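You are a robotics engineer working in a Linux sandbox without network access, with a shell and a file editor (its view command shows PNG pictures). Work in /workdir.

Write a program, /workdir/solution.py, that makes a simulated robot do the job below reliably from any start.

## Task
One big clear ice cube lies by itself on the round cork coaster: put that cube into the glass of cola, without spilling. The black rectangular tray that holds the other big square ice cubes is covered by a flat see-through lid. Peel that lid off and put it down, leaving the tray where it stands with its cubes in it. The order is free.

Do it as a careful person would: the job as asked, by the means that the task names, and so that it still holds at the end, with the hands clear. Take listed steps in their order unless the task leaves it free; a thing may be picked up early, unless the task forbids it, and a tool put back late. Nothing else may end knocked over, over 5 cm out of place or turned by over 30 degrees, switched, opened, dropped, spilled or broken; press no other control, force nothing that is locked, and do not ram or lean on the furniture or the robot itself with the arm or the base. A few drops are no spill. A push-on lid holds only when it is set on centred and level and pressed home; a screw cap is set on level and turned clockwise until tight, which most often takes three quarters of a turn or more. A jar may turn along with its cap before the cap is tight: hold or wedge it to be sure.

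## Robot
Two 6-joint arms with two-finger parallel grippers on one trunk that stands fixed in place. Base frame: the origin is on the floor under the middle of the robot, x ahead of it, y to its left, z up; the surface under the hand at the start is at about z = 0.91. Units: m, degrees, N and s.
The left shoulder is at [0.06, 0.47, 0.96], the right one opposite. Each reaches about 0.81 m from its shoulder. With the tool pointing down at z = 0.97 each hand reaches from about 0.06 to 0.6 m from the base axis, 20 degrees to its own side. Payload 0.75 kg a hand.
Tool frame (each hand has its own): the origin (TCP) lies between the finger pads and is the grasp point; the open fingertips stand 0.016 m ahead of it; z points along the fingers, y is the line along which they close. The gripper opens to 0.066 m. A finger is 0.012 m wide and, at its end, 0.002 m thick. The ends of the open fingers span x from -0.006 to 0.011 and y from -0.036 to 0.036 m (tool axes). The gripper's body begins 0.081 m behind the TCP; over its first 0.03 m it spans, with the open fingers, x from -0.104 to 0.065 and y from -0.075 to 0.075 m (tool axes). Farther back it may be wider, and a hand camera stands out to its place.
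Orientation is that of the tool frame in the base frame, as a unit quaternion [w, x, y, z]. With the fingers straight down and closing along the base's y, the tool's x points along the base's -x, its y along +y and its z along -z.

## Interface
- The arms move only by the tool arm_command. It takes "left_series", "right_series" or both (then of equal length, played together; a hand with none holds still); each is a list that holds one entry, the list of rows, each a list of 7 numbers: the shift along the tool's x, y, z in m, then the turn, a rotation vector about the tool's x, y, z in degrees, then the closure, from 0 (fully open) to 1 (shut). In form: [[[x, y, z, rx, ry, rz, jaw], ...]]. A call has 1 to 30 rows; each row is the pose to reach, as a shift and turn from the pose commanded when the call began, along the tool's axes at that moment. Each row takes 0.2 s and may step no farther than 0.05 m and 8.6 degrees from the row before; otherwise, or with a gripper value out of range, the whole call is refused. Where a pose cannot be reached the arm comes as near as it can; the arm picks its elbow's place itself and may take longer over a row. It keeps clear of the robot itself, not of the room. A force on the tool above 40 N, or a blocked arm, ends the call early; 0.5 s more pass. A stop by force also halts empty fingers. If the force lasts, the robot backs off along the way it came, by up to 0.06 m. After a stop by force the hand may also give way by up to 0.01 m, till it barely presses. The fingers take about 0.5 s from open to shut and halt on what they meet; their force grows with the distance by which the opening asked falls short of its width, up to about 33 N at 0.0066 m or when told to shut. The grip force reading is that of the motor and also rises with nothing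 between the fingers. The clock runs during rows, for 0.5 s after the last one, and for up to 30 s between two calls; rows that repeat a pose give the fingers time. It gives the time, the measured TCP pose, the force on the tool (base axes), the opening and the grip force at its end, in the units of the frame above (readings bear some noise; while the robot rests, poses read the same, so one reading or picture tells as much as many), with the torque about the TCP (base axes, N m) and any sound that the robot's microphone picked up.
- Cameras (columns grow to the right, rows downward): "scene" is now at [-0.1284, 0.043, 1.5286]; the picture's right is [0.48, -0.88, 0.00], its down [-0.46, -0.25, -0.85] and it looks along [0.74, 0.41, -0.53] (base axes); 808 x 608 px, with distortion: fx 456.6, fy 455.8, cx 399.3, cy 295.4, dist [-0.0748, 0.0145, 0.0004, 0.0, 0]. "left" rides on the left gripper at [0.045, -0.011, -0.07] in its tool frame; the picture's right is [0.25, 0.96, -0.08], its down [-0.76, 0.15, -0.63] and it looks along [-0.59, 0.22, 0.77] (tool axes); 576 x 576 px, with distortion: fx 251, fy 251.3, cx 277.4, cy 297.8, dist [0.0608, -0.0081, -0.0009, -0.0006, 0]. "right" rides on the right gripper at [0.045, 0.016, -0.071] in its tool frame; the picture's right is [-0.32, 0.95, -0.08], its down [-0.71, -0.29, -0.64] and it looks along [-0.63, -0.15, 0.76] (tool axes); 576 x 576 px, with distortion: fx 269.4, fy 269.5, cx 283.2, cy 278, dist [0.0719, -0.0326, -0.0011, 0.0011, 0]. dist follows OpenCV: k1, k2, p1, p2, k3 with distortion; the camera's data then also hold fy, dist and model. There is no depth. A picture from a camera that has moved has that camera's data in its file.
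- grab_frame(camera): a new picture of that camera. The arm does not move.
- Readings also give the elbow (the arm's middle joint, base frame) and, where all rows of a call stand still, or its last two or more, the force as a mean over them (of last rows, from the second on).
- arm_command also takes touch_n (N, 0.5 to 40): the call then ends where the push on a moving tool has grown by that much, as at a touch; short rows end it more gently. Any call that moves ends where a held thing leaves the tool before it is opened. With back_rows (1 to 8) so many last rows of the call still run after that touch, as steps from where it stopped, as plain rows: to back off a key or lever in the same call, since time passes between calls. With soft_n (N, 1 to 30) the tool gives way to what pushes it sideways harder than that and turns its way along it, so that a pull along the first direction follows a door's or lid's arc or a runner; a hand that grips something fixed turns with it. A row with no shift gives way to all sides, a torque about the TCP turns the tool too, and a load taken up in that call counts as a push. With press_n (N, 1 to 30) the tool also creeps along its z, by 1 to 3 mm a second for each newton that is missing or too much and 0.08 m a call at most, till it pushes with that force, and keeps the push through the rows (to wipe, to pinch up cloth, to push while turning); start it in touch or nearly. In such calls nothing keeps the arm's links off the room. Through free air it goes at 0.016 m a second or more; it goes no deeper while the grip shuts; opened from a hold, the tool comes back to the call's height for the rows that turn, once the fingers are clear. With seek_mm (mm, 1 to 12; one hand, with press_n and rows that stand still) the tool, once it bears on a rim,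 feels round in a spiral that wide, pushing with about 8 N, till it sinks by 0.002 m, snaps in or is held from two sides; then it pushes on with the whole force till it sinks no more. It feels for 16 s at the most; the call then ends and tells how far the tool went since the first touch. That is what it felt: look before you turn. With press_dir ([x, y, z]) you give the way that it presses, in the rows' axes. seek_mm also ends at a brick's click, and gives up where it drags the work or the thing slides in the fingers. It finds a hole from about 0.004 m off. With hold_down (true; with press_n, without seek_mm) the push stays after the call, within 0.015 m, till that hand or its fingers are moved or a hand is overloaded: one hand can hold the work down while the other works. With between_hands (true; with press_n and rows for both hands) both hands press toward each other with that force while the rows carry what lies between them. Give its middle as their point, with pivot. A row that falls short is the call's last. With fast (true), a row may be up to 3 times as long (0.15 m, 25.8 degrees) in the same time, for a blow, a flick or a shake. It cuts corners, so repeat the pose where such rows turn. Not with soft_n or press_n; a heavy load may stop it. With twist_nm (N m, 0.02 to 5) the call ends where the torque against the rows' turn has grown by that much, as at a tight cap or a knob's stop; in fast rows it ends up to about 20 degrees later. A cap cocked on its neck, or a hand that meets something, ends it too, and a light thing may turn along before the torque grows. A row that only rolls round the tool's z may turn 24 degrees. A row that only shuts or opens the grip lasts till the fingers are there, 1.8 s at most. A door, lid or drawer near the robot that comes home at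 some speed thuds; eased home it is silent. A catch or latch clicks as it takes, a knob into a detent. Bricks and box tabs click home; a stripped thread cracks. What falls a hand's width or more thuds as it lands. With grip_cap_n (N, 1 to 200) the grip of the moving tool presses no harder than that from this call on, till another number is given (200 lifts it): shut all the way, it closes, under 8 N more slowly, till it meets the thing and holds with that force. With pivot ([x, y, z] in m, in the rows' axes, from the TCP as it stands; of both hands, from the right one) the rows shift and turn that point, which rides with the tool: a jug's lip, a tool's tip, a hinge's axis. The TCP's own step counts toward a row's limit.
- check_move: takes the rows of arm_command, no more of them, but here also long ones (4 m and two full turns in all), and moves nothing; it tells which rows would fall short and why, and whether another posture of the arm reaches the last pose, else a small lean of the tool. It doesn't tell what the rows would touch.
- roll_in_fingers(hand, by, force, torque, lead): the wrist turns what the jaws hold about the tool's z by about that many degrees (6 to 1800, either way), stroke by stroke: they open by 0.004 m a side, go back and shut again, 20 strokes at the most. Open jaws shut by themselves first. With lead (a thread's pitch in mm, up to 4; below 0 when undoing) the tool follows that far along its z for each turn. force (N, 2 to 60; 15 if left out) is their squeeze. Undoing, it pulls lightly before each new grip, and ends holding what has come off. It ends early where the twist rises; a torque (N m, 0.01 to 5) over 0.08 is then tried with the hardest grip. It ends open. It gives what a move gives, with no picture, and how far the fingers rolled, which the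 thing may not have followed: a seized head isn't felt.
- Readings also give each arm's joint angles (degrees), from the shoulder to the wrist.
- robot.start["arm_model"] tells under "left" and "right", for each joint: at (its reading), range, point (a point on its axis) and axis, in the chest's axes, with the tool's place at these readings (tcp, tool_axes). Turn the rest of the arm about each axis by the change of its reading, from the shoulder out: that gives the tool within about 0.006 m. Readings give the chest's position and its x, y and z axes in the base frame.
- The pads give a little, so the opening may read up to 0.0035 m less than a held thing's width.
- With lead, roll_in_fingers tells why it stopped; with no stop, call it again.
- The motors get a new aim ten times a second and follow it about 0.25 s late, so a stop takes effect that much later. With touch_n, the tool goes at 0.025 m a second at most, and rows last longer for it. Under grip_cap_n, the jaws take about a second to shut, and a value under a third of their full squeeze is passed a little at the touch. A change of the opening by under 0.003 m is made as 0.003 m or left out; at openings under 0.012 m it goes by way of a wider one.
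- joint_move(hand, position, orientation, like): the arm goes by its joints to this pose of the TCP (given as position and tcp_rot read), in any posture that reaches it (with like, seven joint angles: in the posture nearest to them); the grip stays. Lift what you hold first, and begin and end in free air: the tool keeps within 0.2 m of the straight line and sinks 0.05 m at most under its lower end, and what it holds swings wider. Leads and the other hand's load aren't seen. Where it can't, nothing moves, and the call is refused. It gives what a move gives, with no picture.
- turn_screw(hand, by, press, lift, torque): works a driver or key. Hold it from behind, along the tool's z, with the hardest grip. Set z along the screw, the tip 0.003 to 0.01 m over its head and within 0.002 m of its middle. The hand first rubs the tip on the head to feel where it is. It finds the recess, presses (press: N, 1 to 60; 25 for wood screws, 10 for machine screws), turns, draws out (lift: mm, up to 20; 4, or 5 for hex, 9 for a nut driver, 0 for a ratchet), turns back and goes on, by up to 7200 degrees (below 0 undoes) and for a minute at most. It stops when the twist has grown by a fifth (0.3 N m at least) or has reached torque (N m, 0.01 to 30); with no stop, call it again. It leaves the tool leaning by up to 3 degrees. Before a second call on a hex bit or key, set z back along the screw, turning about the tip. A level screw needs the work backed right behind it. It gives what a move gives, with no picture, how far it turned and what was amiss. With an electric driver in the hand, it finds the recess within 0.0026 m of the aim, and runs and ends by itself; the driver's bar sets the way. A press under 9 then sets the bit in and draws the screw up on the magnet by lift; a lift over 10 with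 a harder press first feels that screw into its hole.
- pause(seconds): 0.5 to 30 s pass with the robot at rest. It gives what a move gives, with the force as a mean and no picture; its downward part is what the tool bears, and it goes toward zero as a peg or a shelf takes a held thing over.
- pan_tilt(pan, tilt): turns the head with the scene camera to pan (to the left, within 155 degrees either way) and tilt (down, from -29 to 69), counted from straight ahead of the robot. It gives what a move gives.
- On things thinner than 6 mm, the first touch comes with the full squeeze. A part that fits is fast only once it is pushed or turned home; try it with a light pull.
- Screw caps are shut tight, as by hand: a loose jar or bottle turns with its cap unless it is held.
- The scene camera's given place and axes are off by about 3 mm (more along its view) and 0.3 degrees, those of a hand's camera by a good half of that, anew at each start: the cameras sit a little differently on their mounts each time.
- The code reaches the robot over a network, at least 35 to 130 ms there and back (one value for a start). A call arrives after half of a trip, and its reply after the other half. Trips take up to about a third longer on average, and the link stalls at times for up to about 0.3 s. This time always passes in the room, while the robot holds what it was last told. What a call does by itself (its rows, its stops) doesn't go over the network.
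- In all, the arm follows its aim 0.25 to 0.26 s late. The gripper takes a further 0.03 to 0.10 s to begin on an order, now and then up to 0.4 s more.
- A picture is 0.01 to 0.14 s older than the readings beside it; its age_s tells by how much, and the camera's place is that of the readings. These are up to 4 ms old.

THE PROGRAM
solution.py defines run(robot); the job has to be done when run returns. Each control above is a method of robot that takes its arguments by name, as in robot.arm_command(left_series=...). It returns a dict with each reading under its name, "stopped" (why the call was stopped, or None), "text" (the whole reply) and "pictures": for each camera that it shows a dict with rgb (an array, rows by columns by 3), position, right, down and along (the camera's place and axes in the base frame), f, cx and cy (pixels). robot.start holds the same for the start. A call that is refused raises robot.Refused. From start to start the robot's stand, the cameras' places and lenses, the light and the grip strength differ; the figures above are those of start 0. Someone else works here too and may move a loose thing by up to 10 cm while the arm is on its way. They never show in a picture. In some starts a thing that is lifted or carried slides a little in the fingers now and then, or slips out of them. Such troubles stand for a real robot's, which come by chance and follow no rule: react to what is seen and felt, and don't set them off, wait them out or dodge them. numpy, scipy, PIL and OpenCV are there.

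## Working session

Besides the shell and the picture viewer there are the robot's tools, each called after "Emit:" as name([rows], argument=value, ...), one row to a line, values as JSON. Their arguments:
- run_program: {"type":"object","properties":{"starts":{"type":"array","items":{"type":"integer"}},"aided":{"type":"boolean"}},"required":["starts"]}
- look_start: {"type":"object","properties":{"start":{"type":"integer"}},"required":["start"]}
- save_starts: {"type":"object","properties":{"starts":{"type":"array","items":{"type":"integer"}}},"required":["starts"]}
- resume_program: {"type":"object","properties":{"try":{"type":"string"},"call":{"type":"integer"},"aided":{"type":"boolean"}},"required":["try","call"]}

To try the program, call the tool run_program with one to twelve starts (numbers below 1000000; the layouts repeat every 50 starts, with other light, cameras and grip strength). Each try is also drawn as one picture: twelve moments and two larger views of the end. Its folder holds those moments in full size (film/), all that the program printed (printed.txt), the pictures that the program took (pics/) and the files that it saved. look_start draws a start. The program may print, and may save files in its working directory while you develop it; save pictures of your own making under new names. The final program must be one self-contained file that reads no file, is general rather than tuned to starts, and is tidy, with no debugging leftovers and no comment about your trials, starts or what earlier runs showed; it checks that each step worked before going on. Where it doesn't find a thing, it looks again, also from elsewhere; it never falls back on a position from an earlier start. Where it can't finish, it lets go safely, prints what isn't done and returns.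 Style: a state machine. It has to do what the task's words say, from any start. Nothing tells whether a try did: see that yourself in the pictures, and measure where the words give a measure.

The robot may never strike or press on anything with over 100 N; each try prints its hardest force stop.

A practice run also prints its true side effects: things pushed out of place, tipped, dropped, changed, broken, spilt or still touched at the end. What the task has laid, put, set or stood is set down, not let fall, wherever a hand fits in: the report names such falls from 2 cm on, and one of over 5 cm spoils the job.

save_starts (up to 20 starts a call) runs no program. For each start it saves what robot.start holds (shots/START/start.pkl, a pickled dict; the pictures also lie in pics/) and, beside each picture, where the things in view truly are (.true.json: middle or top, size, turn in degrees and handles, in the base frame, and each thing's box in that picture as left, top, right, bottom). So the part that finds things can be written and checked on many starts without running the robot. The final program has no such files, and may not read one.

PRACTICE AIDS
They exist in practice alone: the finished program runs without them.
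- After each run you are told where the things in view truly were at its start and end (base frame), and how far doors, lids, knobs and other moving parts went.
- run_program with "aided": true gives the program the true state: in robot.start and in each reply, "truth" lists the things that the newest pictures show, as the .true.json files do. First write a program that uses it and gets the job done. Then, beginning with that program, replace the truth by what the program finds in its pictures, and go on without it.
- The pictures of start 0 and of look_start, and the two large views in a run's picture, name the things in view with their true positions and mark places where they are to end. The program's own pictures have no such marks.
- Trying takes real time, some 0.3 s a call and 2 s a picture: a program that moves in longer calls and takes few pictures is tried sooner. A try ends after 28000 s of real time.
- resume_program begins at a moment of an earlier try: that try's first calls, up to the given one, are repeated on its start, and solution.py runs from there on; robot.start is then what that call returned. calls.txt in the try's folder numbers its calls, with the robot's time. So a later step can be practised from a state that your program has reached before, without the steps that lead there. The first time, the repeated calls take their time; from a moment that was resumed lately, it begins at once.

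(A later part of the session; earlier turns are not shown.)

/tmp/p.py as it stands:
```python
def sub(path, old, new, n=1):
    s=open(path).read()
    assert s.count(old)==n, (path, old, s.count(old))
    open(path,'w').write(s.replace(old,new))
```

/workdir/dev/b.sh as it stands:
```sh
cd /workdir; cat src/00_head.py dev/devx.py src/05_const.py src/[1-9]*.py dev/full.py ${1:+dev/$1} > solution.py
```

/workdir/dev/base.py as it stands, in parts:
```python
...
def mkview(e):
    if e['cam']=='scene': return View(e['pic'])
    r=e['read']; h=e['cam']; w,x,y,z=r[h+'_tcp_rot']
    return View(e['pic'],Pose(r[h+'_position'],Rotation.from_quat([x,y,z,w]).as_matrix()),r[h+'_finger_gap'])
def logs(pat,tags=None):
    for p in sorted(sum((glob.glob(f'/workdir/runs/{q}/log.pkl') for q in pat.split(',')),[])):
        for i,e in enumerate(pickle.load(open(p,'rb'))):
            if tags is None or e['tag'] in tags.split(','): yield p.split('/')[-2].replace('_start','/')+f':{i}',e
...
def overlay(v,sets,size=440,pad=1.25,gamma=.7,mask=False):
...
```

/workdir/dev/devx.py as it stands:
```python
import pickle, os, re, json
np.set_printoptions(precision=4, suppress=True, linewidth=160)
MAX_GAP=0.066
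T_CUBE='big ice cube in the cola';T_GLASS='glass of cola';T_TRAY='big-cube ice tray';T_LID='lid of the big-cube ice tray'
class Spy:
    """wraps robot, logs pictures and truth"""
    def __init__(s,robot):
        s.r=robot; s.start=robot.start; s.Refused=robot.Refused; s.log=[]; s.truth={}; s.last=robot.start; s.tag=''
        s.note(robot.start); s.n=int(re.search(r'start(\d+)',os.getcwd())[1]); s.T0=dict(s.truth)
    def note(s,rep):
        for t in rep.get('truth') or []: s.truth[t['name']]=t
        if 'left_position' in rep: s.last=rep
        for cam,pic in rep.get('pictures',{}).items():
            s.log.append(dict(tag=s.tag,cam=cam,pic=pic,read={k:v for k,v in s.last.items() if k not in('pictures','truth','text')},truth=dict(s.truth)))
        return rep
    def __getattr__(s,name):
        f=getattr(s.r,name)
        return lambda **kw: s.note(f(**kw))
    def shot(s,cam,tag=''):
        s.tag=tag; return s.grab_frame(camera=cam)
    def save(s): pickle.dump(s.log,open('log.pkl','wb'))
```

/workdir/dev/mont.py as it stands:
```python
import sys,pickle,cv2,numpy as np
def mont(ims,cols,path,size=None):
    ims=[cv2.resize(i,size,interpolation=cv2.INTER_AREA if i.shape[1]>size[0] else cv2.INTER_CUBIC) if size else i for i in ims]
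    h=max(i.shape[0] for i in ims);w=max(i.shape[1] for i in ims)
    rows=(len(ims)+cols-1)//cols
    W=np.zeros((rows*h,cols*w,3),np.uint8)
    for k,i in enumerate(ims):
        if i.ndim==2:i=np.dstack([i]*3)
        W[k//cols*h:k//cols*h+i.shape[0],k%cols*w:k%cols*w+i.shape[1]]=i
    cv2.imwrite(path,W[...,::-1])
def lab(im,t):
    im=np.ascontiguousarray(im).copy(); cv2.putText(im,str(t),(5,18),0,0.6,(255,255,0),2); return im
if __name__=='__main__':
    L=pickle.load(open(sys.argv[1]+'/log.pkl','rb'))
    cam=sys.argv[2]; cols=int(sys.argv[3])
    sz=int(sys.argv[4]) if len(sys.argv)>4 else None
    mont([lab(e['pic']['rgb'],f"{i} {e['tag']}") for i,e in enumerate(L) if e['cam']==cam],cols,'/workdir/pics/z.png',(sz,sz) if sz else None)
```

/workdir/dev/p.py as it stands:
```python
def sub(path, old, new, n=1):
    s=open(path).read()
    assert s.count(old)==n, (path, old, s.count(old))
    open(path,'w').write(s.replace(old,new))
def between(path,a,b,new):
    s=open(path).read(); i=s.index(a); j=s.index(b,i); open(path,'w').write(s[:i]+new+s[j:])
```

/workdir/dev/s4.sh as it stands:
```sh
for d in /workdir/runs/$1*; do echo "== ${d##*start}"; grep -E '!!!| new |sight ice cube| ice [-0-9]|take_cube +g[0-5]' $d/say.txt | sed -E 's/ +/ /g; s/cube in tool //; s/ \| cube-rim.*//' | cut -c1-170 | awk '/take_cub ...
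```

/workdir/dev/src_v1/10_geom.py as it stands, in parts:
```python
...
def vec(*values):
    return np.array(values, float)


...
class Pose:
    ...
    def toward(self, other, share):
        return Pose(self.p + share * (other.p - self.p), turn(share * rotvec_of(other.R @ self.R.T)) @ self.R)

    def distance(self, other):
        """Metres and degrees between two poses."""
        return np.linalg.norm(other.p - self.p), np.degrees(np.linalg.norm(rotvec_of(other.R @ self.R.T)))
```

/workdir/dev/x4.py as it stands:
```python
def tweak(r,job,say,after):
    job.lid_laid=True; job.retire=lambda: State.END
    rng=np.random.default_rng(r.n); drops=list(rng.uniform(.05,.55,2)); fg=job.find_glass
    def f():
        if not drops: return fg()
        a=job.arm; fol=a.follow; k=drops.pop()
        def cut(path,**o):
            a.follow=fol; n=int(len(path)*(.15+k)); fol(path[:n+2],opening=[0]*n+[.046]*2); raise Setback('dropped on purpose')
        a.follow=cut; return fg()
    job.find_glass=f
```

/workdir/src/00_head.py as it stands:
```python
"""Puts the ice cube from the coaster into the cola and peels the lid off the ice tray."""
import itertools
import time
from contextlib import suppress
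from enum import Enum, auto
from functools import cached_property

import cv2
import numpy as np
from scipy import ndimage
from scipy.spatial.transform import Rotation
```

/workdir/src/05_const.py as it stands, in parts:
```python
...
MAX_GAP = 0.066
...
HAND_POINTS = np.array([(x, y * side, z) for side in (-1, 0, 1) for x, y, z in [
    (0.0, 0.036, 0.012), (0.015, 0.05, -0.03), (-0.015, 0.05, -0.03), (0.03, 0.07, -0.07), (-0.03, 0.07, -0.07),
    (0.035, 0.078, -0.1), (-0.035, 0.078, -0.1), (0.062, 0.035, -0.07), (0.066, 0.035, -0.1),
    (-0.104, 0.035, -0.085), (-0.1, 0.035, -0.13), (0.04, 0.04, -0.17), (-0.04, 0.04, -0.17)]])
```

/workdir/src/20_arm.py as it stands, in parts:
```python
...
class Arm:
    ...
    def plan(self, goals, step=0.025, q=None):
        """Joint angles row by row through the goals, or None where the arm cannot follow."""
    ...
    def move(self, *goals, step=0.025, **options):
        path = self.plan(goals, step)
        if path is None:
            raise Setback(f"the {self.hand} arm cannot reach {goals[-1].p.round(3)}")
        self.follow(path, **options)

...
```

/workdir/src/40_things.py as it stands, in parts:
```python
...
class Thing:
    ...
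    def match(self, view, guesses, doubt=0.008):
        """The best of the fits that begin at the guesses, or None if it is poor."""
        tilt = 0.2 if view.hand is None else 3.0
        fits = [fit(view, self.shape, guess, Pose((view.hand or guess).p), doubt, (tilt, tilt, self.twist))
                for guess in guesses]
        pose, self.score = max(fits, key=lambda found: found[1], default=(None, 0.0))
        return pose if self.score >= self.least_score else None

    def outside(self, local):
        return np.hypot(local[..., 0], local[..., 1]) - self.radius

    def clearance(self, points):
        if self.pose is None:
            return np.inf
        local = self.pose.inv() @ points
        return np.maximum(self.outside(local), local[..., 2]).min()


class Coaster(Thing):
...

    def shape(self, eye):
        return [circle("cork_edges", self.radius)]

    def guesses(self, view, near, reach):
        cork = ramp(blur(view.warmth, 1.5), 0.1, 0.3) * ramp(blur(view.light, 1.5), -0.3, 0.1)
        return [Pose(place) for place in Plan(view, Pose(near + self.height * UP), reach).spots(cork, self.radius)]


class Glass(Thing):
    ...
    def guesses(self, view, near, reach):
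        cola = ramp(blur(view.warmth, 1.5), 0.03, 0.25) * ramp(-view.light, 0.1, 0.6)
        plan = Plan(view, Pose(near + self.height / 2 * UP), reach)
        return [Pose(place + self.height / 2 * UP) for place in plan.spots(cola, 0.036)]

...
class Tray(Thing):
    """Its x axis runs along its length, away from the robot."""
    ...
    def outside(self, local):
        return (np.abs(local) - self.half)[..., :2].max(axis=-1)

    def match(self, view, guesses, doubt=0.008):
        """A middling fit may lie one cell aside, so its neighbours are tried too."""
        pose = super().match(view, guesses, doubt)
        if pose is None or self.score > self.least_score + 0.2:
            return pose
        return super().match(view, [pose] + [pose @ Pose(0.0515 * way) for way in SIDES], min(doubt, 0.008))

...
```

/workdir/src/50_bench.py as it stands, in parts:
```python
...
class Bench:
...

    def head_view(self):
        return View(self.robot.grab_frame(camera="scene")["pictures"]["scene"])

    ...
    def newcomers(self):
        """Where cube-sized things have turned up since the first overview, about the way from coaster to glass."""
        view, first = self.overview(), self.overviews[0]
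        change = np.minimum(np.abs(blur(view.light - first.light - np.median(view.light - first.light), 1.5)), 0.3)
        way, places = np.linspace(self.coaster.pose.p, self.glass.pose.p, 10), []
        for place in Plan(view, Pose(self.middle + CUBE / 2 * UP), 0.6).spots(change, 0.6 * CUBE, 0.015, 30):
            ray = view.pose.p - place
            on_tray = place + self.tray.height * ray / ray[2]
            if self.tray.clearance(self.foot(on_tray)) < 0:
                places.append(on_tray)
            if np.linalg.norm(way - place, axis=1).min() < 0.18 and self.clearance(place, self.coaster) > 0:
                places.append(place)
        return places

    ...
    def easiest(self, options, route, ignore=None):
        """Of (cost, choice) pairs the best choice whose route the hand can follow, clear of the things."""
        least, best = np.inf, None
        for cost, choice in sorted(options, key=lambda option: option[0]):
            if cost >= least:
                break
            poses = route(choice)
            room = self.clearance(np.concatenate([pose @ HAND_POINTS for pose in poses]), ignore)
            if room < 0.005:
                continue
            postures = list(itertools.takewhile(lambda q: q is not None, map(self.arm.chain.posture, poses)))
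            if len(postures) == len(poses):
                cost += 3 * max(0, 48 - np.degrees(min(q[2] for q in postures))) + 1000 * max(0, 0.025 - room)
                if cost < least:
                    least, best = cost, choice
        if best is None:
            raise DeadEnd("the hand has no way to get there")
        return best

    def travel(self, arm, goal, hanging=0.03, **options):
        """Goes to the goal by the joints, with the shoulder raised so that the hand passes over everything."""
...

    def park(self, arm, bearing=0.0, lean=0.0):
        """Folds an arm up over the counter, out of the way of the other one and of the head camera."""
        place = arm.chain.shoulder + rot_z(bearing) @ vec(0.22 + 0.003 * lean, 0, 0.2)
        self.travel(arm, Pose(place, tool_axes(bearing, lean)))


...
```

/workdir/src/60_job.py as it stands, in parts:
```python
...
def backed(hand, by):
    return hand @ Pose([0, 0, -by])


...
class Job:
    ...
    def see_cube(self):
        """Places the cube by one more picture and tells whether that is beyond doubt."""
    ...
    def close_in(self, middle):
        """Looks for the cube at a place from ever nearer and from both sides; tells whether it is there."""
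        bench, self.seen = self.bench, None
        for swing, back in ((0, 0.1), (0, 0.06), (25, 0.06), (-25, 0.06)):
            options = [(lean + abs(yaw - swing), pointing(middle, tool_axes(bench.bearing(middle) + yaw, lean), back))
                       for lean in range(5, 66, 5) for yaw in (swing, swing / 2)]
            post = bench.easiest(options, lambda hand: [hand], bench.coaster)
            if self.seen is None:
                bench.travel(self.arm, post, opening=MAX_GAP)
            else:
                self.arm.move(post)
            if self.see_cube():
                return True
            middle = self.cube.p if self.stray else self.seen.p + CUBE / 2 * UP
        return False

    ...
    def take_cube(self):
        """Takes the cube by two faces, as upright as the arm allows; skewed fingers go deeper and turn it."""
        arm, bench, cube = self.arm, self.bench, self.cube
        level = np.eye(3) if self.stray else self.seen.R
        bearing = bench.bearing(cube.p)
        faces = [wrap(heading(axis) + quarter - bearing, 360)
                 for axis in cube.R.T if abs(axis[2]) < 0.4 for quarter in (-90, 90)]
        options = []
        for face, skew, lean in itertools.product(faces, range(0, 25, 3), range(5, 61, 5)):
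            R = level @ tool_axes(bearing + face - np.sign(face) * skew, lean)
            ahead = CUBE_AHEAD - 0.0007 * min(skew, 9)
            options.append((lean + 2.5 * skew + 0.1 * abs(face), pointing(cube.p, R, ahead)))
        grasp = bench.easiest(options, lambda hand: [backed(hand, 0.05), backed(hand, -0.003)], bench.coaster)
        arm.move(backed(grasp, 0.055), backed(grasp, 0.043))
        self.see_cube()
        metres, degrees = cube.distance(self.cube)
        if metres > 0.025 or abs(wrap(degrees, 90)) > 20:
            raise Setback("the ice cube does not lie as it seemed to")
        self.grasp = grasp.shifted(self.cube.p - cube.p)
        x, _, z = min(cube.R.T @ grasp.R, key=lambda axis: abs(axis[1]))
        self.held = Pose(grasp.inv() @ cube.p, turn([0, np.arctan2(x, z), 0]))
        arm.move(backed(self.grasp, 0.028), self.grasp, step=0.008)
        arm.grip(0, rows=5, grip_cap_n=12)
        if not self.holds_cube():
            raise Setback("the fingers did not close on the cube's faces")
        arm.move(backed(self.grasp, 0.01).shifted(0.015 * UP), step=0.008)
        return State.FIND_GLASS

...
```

View /workdir/pics/z.png

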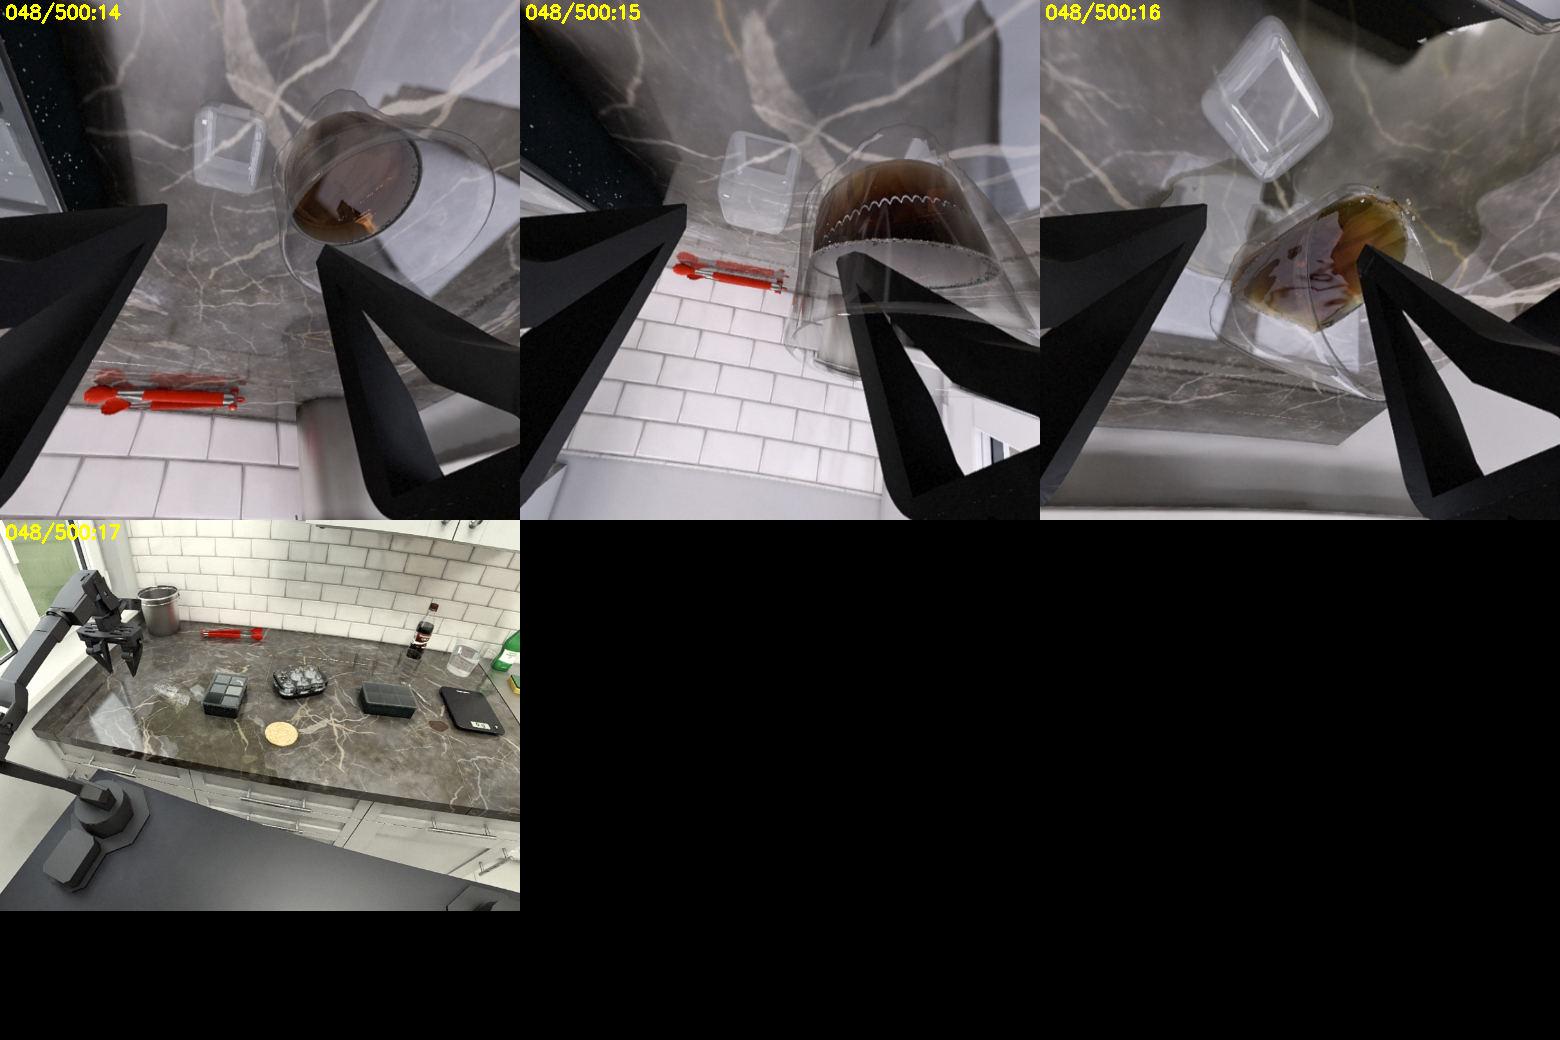

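```bash
cd /workdir && cat > /tmp/e.py <<'EOF'
exec(open('/workdir/dev/p.py').read())
J='src/60_job.py'; T='src/40_things.py'; B='src/50_bench.py'
sub(B,'''    def head_view(self):''','''    def room(self, hands, ignore=None):
        return self.clearance(np.concatenate([hand @ HAND_POINTS for hand in hands]), ignore)

    def head_view(self):''')
sub(B,'room = self.clearance(np.concatenate([pose @ HAND_POINTS for pose in poses]), ignore)','room = self.room(poses, ignore)')
sub(B,'''    def park(self, arm,''','''    def shift_to(self, goal):
        """Moves the working hand straight to a goal nearby where there is room, and over the top otherwise."""
        here = self.arm.aim
        room = self.room([here.toward(goal, share) for share in np.linspace(0, 1, 12)], self.coaster)
        if here.distance(goal)[0] < 0.1 and room > 0.015 and self.arm.plan([goal]):
            self.arm.move(goal, opening=MAX_GAP)
        else:
            self.travel(self.arm, goal, opening=MAX_GAP)

    def park(self, arm,''')
sub(B,'self.clearance(place, self.coaster) > 0:','self.clearance(place, self.coaster) > -0.015:')
between(J,'            post = bench.easiest(options, lambda hand: [hand]','            if self.see_cube():','''            bench.shift_to(bench.easiest(options, lambda hand: [hand], bench.coaster))
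''')
sub(J,'''lambda hand: [backed(hand, 0.05), backed(hand, -0.003)], bench.coaster)
        arm.move(backed(grasp, 0.055), backed(grasp, 0.043))
''','''lambda hand: [backed(hand, by) for by in (0, 0.022, 0.045)], bench.coaster)
        bench.shift_to(backed(grasp, 0.045))
''')
sub(T,'''    def shape(self, eye):
        half = np.arange(-90''','''    def outside(self, local):
        """The glass is given a wider berth than other things."""
        return super().outside(local) - 0.012

    def shape(self, eye):
        half = np.arange(-90''')
EOF
python3 /tmp/e.py; sh dev/b.sh x4.py
```

```text
(no output)
```

Emit:
run_program(starts=[500], aided=true)

```text
start 500: the program ran to its end; ended at 167 s after 90 calls; force stops 0; side effects: none; picture: runs/049_start500/film.png
truly, at the start (base frame, m): big ice cube in the cola middle [0.426, 0.105, 0.937], turned -68.0 degrees; glass of cola middle [0.463, 0.526, 0.956], turned -66.0 degrees; big-cube ice tray middle [0.514, 0.311, 0.936], turned 7.0 degrees; lid of the big-cube ice tray middle [0.514, 0.311, 0.961], turned 7.0 degrees; coaster middle [0.426, 0.105, 0.913], turned -68.0 degrees; kitchen scale tare button middle [0.66, -0.563, 0.929], slid to -0.0 (shut 0.0, open 0.002)
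truly, at the end (base frame, m): big ice cube in the cola middle [0.466, 0.532, 0.961], turned 132.0 degrees; glass of cola middle [0.463, 0.526, 0.956], turned -66.0 degrees; big-cube ice tray middle [0.514, 0.311, 0.936], turned 7.0 degrees; lid of the big-cube ice tray middle [0.514, 0.311, 0.961], turned 7.0 degrees; left unit drawer middle [0.445, 0.627, 0.78], slid to 0.0 (shut 0.0, open 0.475); coaster middle [0.426, 0.105, 0.913], turned -68.0 degrees
truly, parts that move: kitchen scale tare button slides from 0 (shut) to 2 (open) mm: -0 at the start, -0 to -0 on the way, -0 at the end; left unit drawer slides from 0 (shut) to 475 (open) mm: 0 at the start, 0 to 0 on the way, 0 at the end; top drawer unit drawer slides from 0 (shut) to 475 (open) mm: 0 at the start, 0 to 0 on the way, 0 at the end; second drawer unit drawer slides from 0 (shut) to 475 (open) mm: 0 at the start, 0 to 0 on the way, 0 at the end
FIND_GLASS: dropped on purpose
FIND_GLASS: dropped on purpose
```

```bash
cd /workdir && bash dev/s4.sh 049; sh dev/b.sh
```

```text
== 500
 26 take_cube g40.6 el66 F4 -5 -2 15 y2 t0 lean 3
 31 find_glass !!! Setback('dropped on purpose')
 39 check_glass ice -0.12
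 64 seek_cube new 521 366 974 | 583 398 923 | 491 349 974 | 550 380 923 | 454 119 923 | 409 110 923 true [0.5, 0.345, 0.984] #13
 68 seek_cube sight ice cube 0.67 err -3 4 -19 #14
 71 seek_cube sight ice cube 0.76 err -1 3 -21 #15
 73 take_cube sight ice cube 0.64 err -0 3 -22 #16
 79 take_cube g40.6 el80 F1 -2 -1 15 y3 t1 lean 5
 83 find_glass !!! Setback('dropped on purpose')
 90 check_glass ice -0.10
 114 seek_cube new 517 425 922 | 454 119 922 | 412 110 922 | 586 104 922 true [0.502, 0.409, 0.931] #23
 118 seek_cube sight ice cube 0.82 err -3 1 -19 #24
 121 seek_cube sight ice cube 0.84 err -2 0 -18 #25
 127 take_cube sight ice cube 0.74 err -1 2 -20 #26
 133 take_cube g40.6 el85 F5 -1 1 18 y2 t1 lean 5
 167 check_glass ice 2.31
```

Emit:
run_program(starts=[607,608,610,611,614,616,617,618,620,622])

```text
start 607: the program ran to its end; ended at 262 s after 129 calls; force stops 0; side effects: none; picture: runs/050_start607/film.png
truly, at the start (base frame, m): big ice cube in the cola middle [0.436, -0.084, 0.937], turned -81.0 degrees; glass of cola middle [0.453, 0.307, 0.957], turned -92.0 degrees; big-cube ice tray middle [0.524, 0.119, 0.937], turned 6.0 degrees; lid of the big-cube ice tray middle [0.524, 0.119, 0.961], turned 6.0 degrees; lid of the spare ice tray middle [0.67, -0.388, 0.962], turned -80.0 degrees; spare ice tray middle [0.67, -0.388, 0.937], turned -80.0 degrees
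truly, at the end (base frame, m): big ice cube in the cola middle [0.447, 0.309, 0.961], turned -169.0 degrees; glass of cola middle [0.453, 0.308, 0.957], turned -92.0 degrees; big-cube ice tray middle [0.519, 0.116, 0.937], turned 6.0 degrees; lid of the big-cube ice tray middle [0.48, 0.491, 0.914], turned 4.0 degrees; window handle middle [0.439, 0.732, 1.428], turned to 0.0 degrees (shut 0.0, open 90.0); left unit drawer middle [0.456, 0.435, 0.781], slid to 0.0 (shut 0.0, open 0.475); lid of the spare ice tray middle [0.67, -0.388, 0.962], turned -80.0 degrees
truly, parts that move: window handle turns from 0 (shut) to 90 (open) degrees: 0 at the start, 0 to 0 on the way, 0 at the end; left unit drawer slides from 0 (shut) to 475 (open) mm: 0 at the start, 0 to 0 on the way, 0 at the end; top drawer unit drawer slides from 0 (shut) to 475 (open) mm: 0 at the start, 0 to 0 on the way, 0 at the end; second drawer unit drawer slides from 0 (shut) to 475 (open) mm: 0 at the start, 0 to 0 on the way, 0 at the end; floor of the far left cell of the big-cube ice tra slides from 0 (shut) to 30 (open) mm: -0 at the start, -0 to -0 on the way, -0 at the end

start 608: the program ran to its end; ended at 235 s after 124 calls; force stops 0; side effects: none; picture: runs/050_start608/film.png
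truly, at the start (base frame, m): big ice cube in the cola middle [0.402, -0.102, 0.936], turned -95.0 degrees; glass of cola middle [0.458, 0.304, 0.956], turned -77.0 degrees; big-cube ice tray middle [0.512, 0.092, 0.935], turned 1.0 degrees; lid of the big-cube ice tray middle [0.512, 0.092, 0.96], turned 1.0 degrees; lid of the spare ice tray middle [0.614, -0.426, 0.96], turned -85.0 degrees; spare ice tray middle [0.614, -0.426, 0.935], turned -85.0 degrees; coaster middle [0.402, -0.102, 0.912], turned -95.0 degrees
truly, at the end (base frame, m): glass of cola middle [0.458, 0.304, 0.956], turned -77.0 degrees; big-cube ice tray middle [0.506, 0.093, 0.935], turned 1.0 degrees; lid of the big-cube ice tray middle [0.508, 0.481, 0.912], turned 0.0 degrees; lid of the spare ice tray middle [0.614, -0.426, 0.96], turned -85.0 degrees; spare ice tray middle [0.614, -0.426, 0.935], turned -85.0 degrees; left unit drawer middle [0.472, 0.413, 0.779], slid to 0.0 (shut 0.0, open 0.475)
truly, parts that move: left unit drawer slides from 0 (shut) to 475 (open) mm: 0 at the start, 0 to 0 on the way, 0 at the end; top drawer unit drawer slides from 0 (shut) to 475 (open) mm: 0 at the start, 0 to 0 on the way, 0 at the end; second drawer unit drawer slides from 0 (shut) to 475 (open) mm: 0 at the start, 0 to 0 on the way, 0 at the end; floor of the far left cell of the big-cube ice tra slides from 0 (shut) to 30 (open) mm: -0 at the start, -0 to -0 on the way, -0 at the end; window handle turns from 0 (shut) to 90 (open) degrees: 0 at the start, 0 to 0 on the way, 0 at the end

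start 610: the program ran to its end; ended at 205 s after 113 calls; force stops 0; side effects: none; picture: runs/050_start610/film.png
truly, at the start (base frame, m): big ice cube in the cola middle [0.443, -0.098, 0.944], turned -105.0 degrees; glass of cola middle [0.535, 0.32, 0.964], turned -80.0 degrees; big-cube ice tray middle [0.57, 0.106, 0.943], turned -4.0 degrees; lid of the big-cube ice tray middle [0.57, 0.106, 0.968], turned -4.0 degrees; lid of the spare ice tray middle [0.627, -0.419, 0.968], turned -90.0 degrees; spare ice tray middle [0.627, -0.419, 0.943], turned -90.0 degrees; coaster middle [0.443, -0.098, 0.921], turned -105.0 degrees; right unit drawer middle [0.49, -0.632, 0.787], slid to 0.0 (shut 0.0, open 0.475)
truly, at the end (base frame, m): big ice cube in the cola middle [0.537, 0.32, 0.968], turned -90.0 degrees; glass of cola middle [0.535, 0.319, 0.964], turned -80.0 degrees; big-cube ice tray middle [0.563, 0.117, 0.943], turned -1.0 degrees; lid of the big-cube ice tray middle [0.556, 0.483, 0.92], turned -4.0 degrees; lid of the spare ice tray middle [0.627, -0.419, 0.968], turned -90.0 degrees; spare ice tray middle [0.627, -0.419, 0.943], turned -90.0 degrees
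truly, parts that move: right unit drawer slides from 0 (shut) to 475 (open) mm: 0 at the start, 0 to 0 on the way, 0 at the end; top drawer unit drawer slides from 0 (shut) to 475 (open) mm: 0 at the start, 0 to 0 on the way, 0 at the end; second drawer unit drawer slides from 0 (shut) to 475 (open) mm: 0 at the start, 0 to 0 on the way, 0 at the end; left unit drawer slides from 0 (shut) to 475 (open) mm: 0 at the start, 0 to 0 on the way, 0 at the end; floor of the far left cell of the big-cube ice tra slides from 0 (shut) to 30 (open) mm: -0 at the start, -0 to -0 on the way, -0 at the end

start 611: the program ran to its end; ended at 280 s after 135 calls; force stops 0; side effects: none; picture: runs/050_start611/film.png
truly, at the start (base frame, m): big ice cube in the cola middle [0.483, 0.053, 0.942], turned -82.0 degrees; glass of cola middle [0.592, 0.454, 0.962], turned -92.0 degrees; big-cube ice tray middle [0.622, 0.245, 0.941], turned -6.0 degrees; kitchen scale tare button middle [0.579, -0.64, 0.935], slid to -0.0 (shut 0.0, open 0.002); right unit drawer middle [0.517, -0.491, 0.785], slid to 0.0 (shut 0.0, open 0.475); lid of the big-cube ice tray middle [0.622, 0.245, 0.966], turned -6.0 degrees; coaster middle [0.483, 0.053, 0.919], turned -82.0 degrees; lid of the spare ice tray middle [0.661, -0.282, 0.966], turned -92.0 degrees
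truly, at the end (base frame, m): glass of cola middle [0.592, 0.455, 0.962], turned -93.0 degrees; big-cube ice tray middle [0.615, 0.242, 0.941], turned -6.0 degrees; kitchen scale tare button middle [0.579, -0.64, 0.935], slid to -0.0 (shut 0.0, open 0.002); floor of the far left cell of the big-cube ice tra middle [0.566, 0.273, 0.917], slid to -0.0 (shut 0.0, open 0.03); lid of the big-cube ice tray middle [0.59, 0.649, 0.918], turned 21.0 degrees; big ice cube middle [0.563, 0.222, 0.941], turned -6.0 degrees; right unit drawer middle [0.517, -0.491, 0.785], slid to 0.0 (shut 0.0, open 0.475); big ice cube middle [0.617, 0.267, 0.941], turned -6.0 degrees
truly, parts that move: kitchen scale tare button slides from 0 (shut) to 2 (open) mm: -0 at the start, -0 to -0 on the way, -0 at the end; right unit drawer slides from 0 (shut) to 475 (open) mm: 0 at the start, 0 to 0 on the way, 0 at the end; top drawer unit drawer slides from 0 (shut) to 475 (open) mm: 0 at the start, 0 to 0 on the way, 0 at the end; second drawer unit drawer slides from 0 (shut) to 475 (open) mm: 0 at the start, 0 to 0 on the way, 0 at the end; left unit drawer slides from 0 (shut) to 475 (open) mm: 0 at the start, 0 to 0 on the way, 0 at the end; window handle turns from 0 (shut) to 90 (open) degrees: 0 at the start, 0 to 0 on the way, 0 at the end; floor of the far left cell of the big-cube ice tra slides from 0 (shut) to 30 (open) mm: -0 at the start, -0 to -0 on the way, -0 at the end

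start 614: the program ran to its end; ended at 260 s after 128 calls; force stops 0; side effects: none; picture: runs/050_start614/film.png
truly, at the start (base frame, m): big ice cube in the cola middle [0.448, 0.052, 0.927], turned -80.0 degrees; glass of cola middle [0.528, 0.46, 0.947], turned -82.0 degrees; big-cube ice tray middle [0.574, 0.231, 0.926], turned -4.0 degrees; lid of the big-cube ice tray middle [0.574, 0.231, 0.951], turned -4.0 degrees; coaster middle [0.448, 0.052, 0.904], turned -80.0 degrees; kitchen scale tare button middle [0.561, -0.655, 0.92], slid to -0.0 (shut 0.0, open 0.002); lid of the spare ice tray middle [0.631, -0.294, 0.951], turned -90.0 degrees; right unit drawer middle [0.494, -0.508, 0.77], slid to 0.0 (shut 0.0, open 0.475); spare ice tray middle [0.631, -0.294, 0.926], turned -90.0 degrees; kitchen scale middle [0.651, -0.606, 0.91], turned -94.0 degrees
truly, at the end (base frame, m): glass of cola middle [0.528, 0.459, 0.947], turned -82.0 degrees; big-cube ice tray middle [0.566, 0.238, 0.926], turned -2.0 degrees; floor of the far left cell of the big-cube ice tra middle [0.516, 0.265, 0.902], slid to -0.0 (shut 0.0, open 0.03); kitchen scale tare button middle [0.561, -0.655, 0.92], slid to -0.0 (shut 0.0, open 0.002); big ice cube middle [0.513, 0.214, 0.926], turned -2.0 degrees; big ice cube middle [0.566, 0.263, 0.926], turned -2.0 degrees; lid of the spare ice tray middle [0.631, -0.294, 0.951], turned -90.0 degrees; right unit drawer middle [0.494, -0.508, 0.77], slid to 0.0 (shut 0.0, open 0.475)
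truly, parts that move: kitchen scale tare button slides from 0 (shut) to 2 (open) mm: -0 at the start, -0 to -0 on the way, -0 at the end; right unit drawer slides from 0 (shut) to 475 (open) mm: 0 at the start, 0 to 0 on the way, 0 at the end; top drawer unit drawer slides from 0 (shut) to 475 (open) mm: 0 at the start, 0 to 0 on the way, 0 at the end; second drawer unit drawer slides from 0 (shut) to 475 (open) mm: 0 at the start, 0 to 0 on the way, 0 at the end; left unit drawer slides from 0 (shut) to 475 (open) mm: 0 at the start, 0 to 0 on the way, 0 at the end; window handle turns from 0 (shut) to 90 (open) degrees: 0 at the start, 0 to 0 on the way, 0 at the end; ice bucket handle turns from 93 (shut) to -93 (open) degrees: 93 at the start, 93 to 93 on the way, 93 at the end; floor of the far left cell of the big-cube ice tra slides from 0 (shut) to 30 (open) mm: -0 at the start, -0 to -0 on the way, -0 at the end

start 616: the program ran to its end; ended at 313 s after 147 calls; force stops 0; side effects: none; picture: runs/050_start616/film.png
truly, at the start (base frame, m): big ice cube in the cola middle [0.509, 0.412, 0.943], turned -33.0 degrees; glass of cola middle [0.281, 0.795, 0.963], turned -49.0 degrees; big-cube ice tray middle [0.467, 0.649, 0.942], turned 38.0 degrees; coaster middle [0.509, 0.412, 0.919], turned -33.0 degrees; lid of the big-cube ice tray middle [0.467, 0.649, 0.967], turned 38.0 degrees
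truly, at the end (base frame, m): glass of cola middle [0.281, 0.795, 0.963], turned -49.0 degrees; big-cube ice tray middle [0.456, 0.646, 0.942], turned 39.0 degrees; big ice cube middle [0.432, 0.593, 0.942], turned 39.0 degrees; floor of the far left cell of the big-cube ice tra middle [0.4, 0.633, 0.918], slid to -0.0 (shut 0.0, open 0.03); big ice cube middle [0.471, 0.625, 0.942], turned 39.0 degrees; big ice cube middle [0.439, 0.665, 0.942], turned 39.0 degrees; coaster middle [0.509, 0.412, 0.919], turned -33.0 degrees; big ice cube middle [0.512, 0.659, 0.942], turned 39.0 degrees; big ice cube middle [0.48, 0.699, 0.942], turned 39.0 degrees
truly, parts that move: top drawer unit drawer slides from 0 (shut) to 475 (open) mm: 0 at the start, 0 to 0 on the way, 0 at the end; second drawer unit drawer slides from 0 (shut) to 475 (open) mm: 0 at the start, 0 to 0 on the way, 0 at the end; left unit drawer slides from 0 (shut) to 475 (open) mm: 0 at the start, 0 to 0 on the way, 0 at the end; wall cupboard light button slides from 0 (shut) to 2 (open) mm: -0 at the start, -0 to -0 on the way, -0 at the end; ice bucket handle turns from 93 (shut) to -93 (open) degrees: 93 at the start, 93 to 93 on the way, 93 at the end; window handle turns from 0 (shut) to 90 (open) degrees: 0 at the start, 0 to 0 on the way, 0 at the end; floor of the far left cell of the big-cube ice tra slides from 0 (shut) to 30 (open) mm: -0 at the start, -0 to -0 on the way, -0 at the end
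RELEASE_CUBE: the left arm was stopped: stopped in row 4 (left hand): the held thing left the tool; the commanded pose is now the measured one

start 617: the program ran to its end; ended at 271 s after 130 calls; force stops 0; side effects: none; picture: runs/050_start617/film.png
truly, at the start (base frame, m): big ice cube in the cola middle [0.404, -0.11, 0.935], turned -92.0 degrees; glass of cola middle [0.514, 0.306, 0.955], turned -104.0 degrees; big-cube ice tray middle [0.543, 0.066, 0.935], turned -6.0 degrees; lid of the spare ice tray middle [0.582, -0.46, 0.959], turned -92.0 degrees; spare ice tray middle [0.582, -0.46, 0.935], turned -92.0 degrees; lid of the big-cube ice tray middle [0.543, 0.066, 0.959], turned -6.0 degrees; coaster middle [0.404, -0.11, 0.912], turned -92.0 degrees; right unit drawer middle [0.439, -0.669, 0.779], slid to 0.0 (shut 0.0, open 0.475)
truly, at the end (base frame, m): big ice cube in the cola middle [0.511, 0.313, 0.959], turned -151.0 degrees; glass of cola middle [0.514, 0.306, 0.955], turned -104.0 degrees; big-cube ice tray middle [0.526, 0.071, 0.935], turned -5.0 degrees; lid of the spare ice tray middle [0.582, -0.46, 0.959], turned -92.0 degrees; spare ice tray middle [0.582, -0.46, 0.935], turned -92.0 degrees; lid of the big-cube ice tray middle [0.594, 0.478, 0.912], turned -1.0 degrees
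truly, parts that move: right unit drawer slides from 0 (shut) to 475 (open) mm: 0 at the start, 0 to 0 on the way, 0 at the end; top drawer unit drawer slides from 0 (shut) to 475 (open) mm: 0 at the start, 0 to 0 on the way, 0 at the end; second drawer unit drawer slides from 0 (shut) to 475 (open) mm: 0 at the start, 0 to 0 on the way, 0 at the end; left unit drawer slides from 0 (shut) to 475 (open) mm: 0 at the start, 0 to 0 on the way, 0 at the end; wall cupboard light button slides from 0 (shut) to 2 (open) mm: -0 at the start, -0 to -0 on the way, -0 at the end; floor of the far left cell of the big-cube ice tra slides from 0 (shut) to 30 (open) mm: -0 at the start, -0 to -0 on the way, -0 at the end; window handle turns from 0 (shut) to 90 (open) degrees: 0 at the start, 0 to 0 on the way, 0 at the end
RELEASE_CUBE: the left arm was stopped: stopped in row 9 (left hand): the held thing left the tool; the commanded pose is now the measured one

start 618: the program ran to its end; ended at 306 s after 144 calls; force stops 0; side effects: none; picture: runs/050_start618/film.png
truly, at the start (base frame, m): big ice cube in the cola middle [0.395, -0.053, 0.941], turned -100.0 degrees; glass of cola middle [0.477, 0.362, 0.961], turned -109.0 degrees; big-cube ice tray middle [0.533, 0.145, 0.941], turned -2.0 degrees; lid of the big-cube ice tray middle [0.533, 0.145, 0.966], turned -2.0 degrees; lid of the spare ice tray middle [0.606, -0.377, 0.966], turned -88.0 degrees; spare ice tray middle [0.606, -0.377, 0.941], turned -88.0 degrees; coaster middle [0.395, -0.053, 0.918], turned -100.0 degrees; right unit drawer middle [0.475, -0.595, 0.785], slid to 0.0 (shut 0.0, open 0.475)
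truly, at the end (base frame, m): big ice cube in the cola middle [0.478, 0.366, 0.966], turned 0.0 degrees; glass of cola middle [0.477, 0.362, 0.961], turned -109.0 degrees; big-cube ice tray middle [0.519, 0.15, 0.941], turned -1.0 degrees; lid of the big-cube ice tray middle [0.504, 0.545, 0.918], turned 7.0 degrees; lid of the spare ice tray middle [0.606, -0.377, 0.966], turned -88.0 degrees; spare ice tray middle [0.606, -0.377, 0.941], turned -88.0 degrees; floor of the far left cell of the big-cube ice tra middle [0.468, 0.177, 0.917], slid to -0.0 (shut 0.0, open 0.03); big ice cube middle [0.52, 0.175, 0.941], turned -2.0 degrees; left unit drawer middle [0.511, 0.468, 0.785], slid to 0.0 (shut 0.0, open 0.475); right unit drawer middle [0.475, -0.595, 0.785], slid to 0.0 (shut 0.0, open 0.475); kitchen scale tare button middle [0.547, -0.741, 0.934], slid to -0.0 (shut 0.0, open 0.002)
truly, parts that move: right unit drawer slides from 0 (shut) to 475 (open) mm: 0 at the start, 0 to 0 on the way, 0 at the end; left unit drawer slides from 0 (shut) to 475 (open) mm: 0 at the start, 0 to 0 on the way, 0 at the end; top drawer unit drawer slides from 0 (shut) to 475 (open) mm: 0 at the start, 0 to 0 on the way, 0 at the end; second drawer unit drawer slides from 0 (shut) to 475 (open) mm: 0 at the start, 0 to 0 on the way, 0 at the end; floor of the far left cell of the big-cube ice tra slides from 0 (shut) to 30 (open) mm: -0 at the start, -0 to -0 on the way, -0 at the end; kitchen scale tare button slides from 0 (shut) to 2 (open) mm: -0 at the start, -0 to -0 on the way, -0 at the end

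start 620: the program ran to its end; ended at 250 s after 126 calls; force stops 0; side effects: spilled 9 ml or g; something was spilt; picture: runs/050_start620/film.png
truly, at the start (base frame, m): big ice cube in the cola middle [0.451, -0.127, 0.937], turned -98.0 degrees; glass of cola middle [0.487, 0.317, 0.956], turned -70.0 degrees; big-cube ice tray middle [0.552, 0.095, 0.936], turned 5.0 degrees; lid of the big-cube ice tray middle [0.552, 0.095, 0.961], turned 5.0 degrees; lid of the spare ice tray middle [0.684, -0.416, 0.961], turned -81.0 degrees; coaster middle [0.451, -0.127, 0.913], turned -98.0 degrees; spare ice tray middle [0.684, -0.416, 0.936], turned -81.0 degrees
truly, at the end (base frame, m): glass of cola middle [0.487, 0.318, 0.956], turned -71.0 degrees; big-cube ice tray middle [0.548, 0.093, 0.936], turned 4.0 degrees; lid of the big-cube ice tray middle [0.521, 0.502, 0.913], turned 5.0 degrees; left unit drawer middle [0.494, 0.413, 0.78], slid to 0.0 (shut 0.0, open 0.475)
truly, parts that move: left unit drawer slides from 0 (shut) to 475 (open) mm: 0 at the start, 0 to 0 on the way, 0 at the end; top drawer unit drawer slides from 0 (shut) to 475 (open) mm: 0 at the start, 0 to 0 on the way, 0 at the end; second drawer unit drawer slides from 0 (shut) to 475 (open) mm: 0 at the start, 0 to 0 on the way, 0 at the end; floor of the far left cell of the big-cube ice tra slides from 0 (shut) to 30 (open) mm: -0 at the start, -0 to -0 on the way, -0 at the end; window handle turns from 0 (shut) to 90 (open) degrees: 0 at the start, 0 to 0 on the way, 0 at the end

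start 622: the program ran to its end; ended at 329 s after 149 calls; force stops 0; side effects: cube tray was pushed out of place; cube tray was moved or tipped; picture: runs/050_start622/film.png
truly, at the start (base frame, m): big ice cube in the cola middle [0.434, -0.146, 0.935], turned -105.0 degrees; glass of cola middle [0.527, 0.277, 0.955], turned -105.0 degrees; big-cube ice tray middle [0.549, 0.058, 0.934], turned -1.0 degrees; lid of the big-cube ice tray middle [0.549, 0.058, 0.959], turned -1.0 degrees; lid of the spare ice tray middle [0.634, -0.462, 0.959], turned -87.0 degrees; spare ice tray middle [0.634, -0.462, 0.934], turned -87.0 degrees; coaster middle [0.434, -0.146, 0.912], turned -105.0 degrees
truly, at the end (base frame, m): big ice cube in the cola middle [0.506, 0.302, 0.959], turned -134.0 degrees; glass of cola middle [0.505, 0.303, 0.955], turned -110.0 degrees; big-cube ice tray middle [0.564, 0.175, 0.934], turned 72.0 degrees; lid of the big-cube ice tray middle [0.598, 0.447, 0.912], turned -2.0 degrees; lid of the spare ice tray middle [0.634, -0.462, 0.959], turned -87.0 degrees; spare ice tray middle [0.634, -0.462, 0.934], turned -87.0 degrees; window handle middle [0.538, 0.677, 1.425], turned to 0.0 degrees (shut 0.0, open 90.0); big ice cube middle [0.557, 0.231, 0.934], turned 73.0 degrees; coaster middle [0.434, -0.146, 0.912], turned -105.0 degrees; big ice cube middle [0.541, 0.182, 0.934], turned 72.0 degrees
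truly, parts that move: window handle turns from 0 (shut) to 90 (open) degrees: 0 at the start, 0 to 0 on the way, 0 at the end; top drawer unit drawer slides from 0 (shut) to 475 (open) mm: 0 at the start, 0 to 0 on the way, 0 at the end; second drawer unit drawer slides from 0 (shut) to 475 (open) mm: 0 at the start, 0 to 0 on the way, 0 at the end; left unit drawer slides from 0 (shut) to 475 (open) mm: 0 at the start, 0 to 0 on the way, 0 at the end; floor of the far left cell of the big-cube ice tra slides from 0 (shut) to 30 (open) mm: -0 at the start, -0 to -0 on the way, -0 at the end
CHECK_TRAY: the ice tray is not where it seemed to be
```

```bash
cd /workdir && python3 dev/sm.py 050
```

```text
607; spot .68,.71,.04,.68,.63,.08; v3; gl .60,.55; w.00,.00; ice 2.42; tr .63,.61,.56,.48; [0.6 1.1 0.8 0.9 0.6 0.6] 5; [1.6 2.3 1.7 1.6 1.6 1.7] 5; catch 0.6 g2.4; waits 9; place 0 360 -51 y2; el 52,54,68,68,117
608; spot .58,.67,.00,.58,.60,.04; v3; gl .54,.54; w.00,.00; ice 2.67; tr .62,.66,.61,.52; [0.6 1.2 0.6 0.8 0.5 0.7] 5; [1.5 2.2 1.5 1.5 1.4 1.5] 5; catch 4.5,0.1 g2.2; waits 5; place 0 380 -51 y1; el 53,54,66,69,113
610; spot .58,.67,.00,.58,.63,.01; v4; gl .59,.51; w.00,.00; ice 2.58; tr .72,.65,.59,.56; [0.7 1.3 0.8 0.8 0.5 0.6] 5; [1.7 2.3 1.7 1.8 1.7 1.8] 5; catch 0.4 g2.4; waits 0; place -40 380 -51 y3; el 52,48,50,61,101
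611; spot .61,.68,.04,.61,.60,.06; v3; gl .64,.59; w.00,.00; ice 2.10; tr .62,.58,.50,.48; [0.8 1.2 0.7 0.8 0.6 0.5] 5; [1.7 2.2 1.6 1.7 1.6 1.6] 5; catch -0.4 g2.3; waits 12; place -60 380 -51 y17; el 50,50,51,71,86
614; spot .64,.62,.01,.63,.56,.03; v3; gl .68,.62; w.00,.00; ice 2.63; tr .73,.68,.64,.59; [1.  1.2 0.9 0.8 0.8 0.6] 5; [2.  2.4 1.9 1.7 1.8 1.6] 5; catch -0.3 g2.3; waits 8; place 20 380 -51 y-12; el 56,51,53,86,78
616; spot .43!,.62,.99,.26!,.67,.04,.21!,.40!,.46!,.14!,.54; v3; gl .68,.65; w; ice 1.90; tr .75,.60,.65,.61; [0.8 1.2 0.9 0.9 0.7 0.6] 5; [1.9 2.3 2.  1.8 1.9 1.9] 5; catch 0.8 g2.2; waits 14; place 120 420 -51 y42; el 74,78,75,113,54
       45 release_cube !!! Setback('the left arm was stopped: stopped in row 4 (left hand): the held thing left the tool; the commanded pose is now the measured one')
617; spot .64,.61,.03,.64,.58,.05; v3; gl .63,.64; w; ice 1.95; tr .70,.69,.59,.44; [0.9 1.2 0.9 0.8 0.7 0.6] 5; [1.7 1.7 1.7 1.7 0.6 0.6] 6; catch -0.2 g2.2; waits 11; place 0 420 -51 y1; el 47,41,51,61,96
       46 release_cube !!! Setback('the left arm was stopped: stopped in row 9 (left hand): the held thing left the tool; the commanded pose is now the measured one')
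618; spot .64,.59,.02,.64,.58,.05; v3; gl .56,.60; w.00,.00; ice 2.23; tr .72,.69,.62,.55; [0.9 1.2 0.8 0.7 0.6 0.5] 5; [1.7 2.3 1.6 1.6 1.5 1.5] 5; catch 0.4 g2.2; waits 16; place -40 400 -51 y10; el 47,45,66,78,111
620; spot .71,.65,.02,.71,.54,.03; v4; gl .55,.58; w.75,.01,.01; ice 2.54; tr .64,.63,.54,.50; [0.5 1.2 0.7 1.  0.4 0.6] 5; [1.6 2.1 1.6 1.6 1.5 1.6] 5; catch 0.3 g2.3; waits 3; place 0 400 -51 y3; el 47,49,61,55,110
622; spot .69,.61,.04,.70,.59,.06; v3; gl .55,.56; w.00,.00; ice 2.34; tr .63,.67,.62; [0.9 1.2 0.9 0.8 0.7 0.6] 5; catch 0.4 g2.4; waits 18; place 40 380 -51 y-3; el 53,47,50,49,96
      312 check_tray   !!! DeadEnd('the ice tray is not where it seemed to be')
```

```bash
cd /workdir && grep -E "peel_lid|lay_lid" runs/050_start622/say.txt | sed -E 's/ peel_lid +/ /; s/ +/ /g' | paste - - - - - - | cut -c1-200; cat > dev/u10.py <<'EOF'
exec(open('dev/base.py').read())
# watcher crops: run, indices
L=[(n,e) for n,e in logs(sys.argv[1],'catch_lid,peel_lid') if e['cam']=='right']
sc=[e for n,e in logs(sys.argv[1],'choose')][0]; t=Tray(); v=mkview(sc); P=t.match(v,t.guesses(v,vec(.46,.3,.91),.6),.02)
v=mkview(L[0][1]); P=t.match(v,[P],.012); ims=[]
for i in eval(sys.argv[2]):
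    n,e=L[i]; v=mkview(e)
    ims.append(lab(np.ascontiguousarray(overlay(v,[(P@np.array([[-.11,0,-.07],[.15,0,-.07],[0,0,.16]]),None)],size=400,pad=1.1)[::-1,::-1]),n))
mont(ims,4,Z)
EOF
python3 dev/u10.py 050_start622 '[8,14,20,-12,-9,-7,-6,-5,-4,-3,-2,-1]'
```

```text
 107 g2.4 el78 F-6	 107 pitch 0.2 #22	 110 g2.4 el73 F-0	 110 pitch 0.2 #23	 113 g2.4 el68 F2	 113 pitch 0.2 #24
 115 g2.5 el67 F-6	 115 pitch 0.7 #25	 117 g2.5 el66 F-10	 117 pitch 0.2 #26	 119 g2.5 el66 F-10	 119 pitch 0.3 #27
 122 g2.5 el61 F-4	 122 pitch 0.5 #28	 125 g2.5 el56 F-4	 125 pitch 0.4 #29	 127 g2.5 el55 F-0	 127 pitch 0.5 #30
 129 g2.5 el54 F-8	 129 pitch 0.2 #31	 131 g2.5 el53 F-13	 131 pitch -0.5 #32	 132 g2.5 el52 F-9	 132 pitch -0.5 #33
 134 g2.5 el51 F-12	 134 pitch -0.5 #34	 136 g2.5 el49 F-12	 136 pitch -0.8 #35	 138 g2.5 el49 F0	 138 pitch -1.2 #36
 140 g2.5 el51 F1	 140 pitch -4.5 #37	 147 wait g2.5 el51 F-6	 147 pitch -3.9 #38	 154 wait g2.5 el51 F-6	 154 pitch -3.3 #39
 161 wait g2.5 el51 F-8	 161 pitch -2.8 #40	 163 g2.5 el52 F4	 163 pitch 0.8 #41	 165 g2.5 el53 F4	 165 pitch 0.7 #42
 168 g2.5 el53 F5	 168 pitch 0.7 #43	 170 g2.5 el53 F-1	 170 pitch 0.7 #44	 172 g2.5 el51 F-10	 172 pitch -2.1 #45
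 176 g2.5 el52 F-1	 176 pitch -6.8 #46	 182 wait g2.5 el52 F-1	 182 pitch -6.8 #47	 189 wait g2.5 el52 F-2	 189 pitch -6.8 #48
 196 wait g2.5 el52 F-3	 196 pitch -6.9 #49	 203 wait g2.5 el52 F-2	 203 pitch -7.0 #50	 210 wait g2.5 el52 F-1	 210 pitch -6.9 #51
 217 wait g2.5 el52 F-1	 217 pitch -7.0 #52	 223 wait g2.5 el52 F-1	 223 pitch -7.1 #53	 230 wait g2.5 el52 F-2	 230 pitch -7.0 #54
 237 wait g2.5 el52 F-0	 237 pitch -7.0 #55	 244 wait g2.5 el52 F-2	 244 pitch -7.0 #56	 251 wait g2.5 el52 F-2	 251 pitch -7.0 #57
 258 wait g2.5 el52 F-2	 258 pitch -7.0 #58	 264 wait g2.5 el52 F-2	 264 pitch -7.1 #59	 271 wait g2.5 el52 F-1	 271 pitch -7.1 #60
 278 wait g2.5 el52 F-1	 278 lay_lid place 40 380 -51 y-3	 285 lay_lid g2.5 el96 F6	 289 lay_lid g2.7 el96 F7	 296 lay_lid g2.9 el119 F5	 297 lay_lid g2.9 el119 F10
 299 lay_lid g24.0 el117 F-2	 303 lay_lid g23.8 el103 F-0	 304 lay_lid g0.0 el103 F-0			
```

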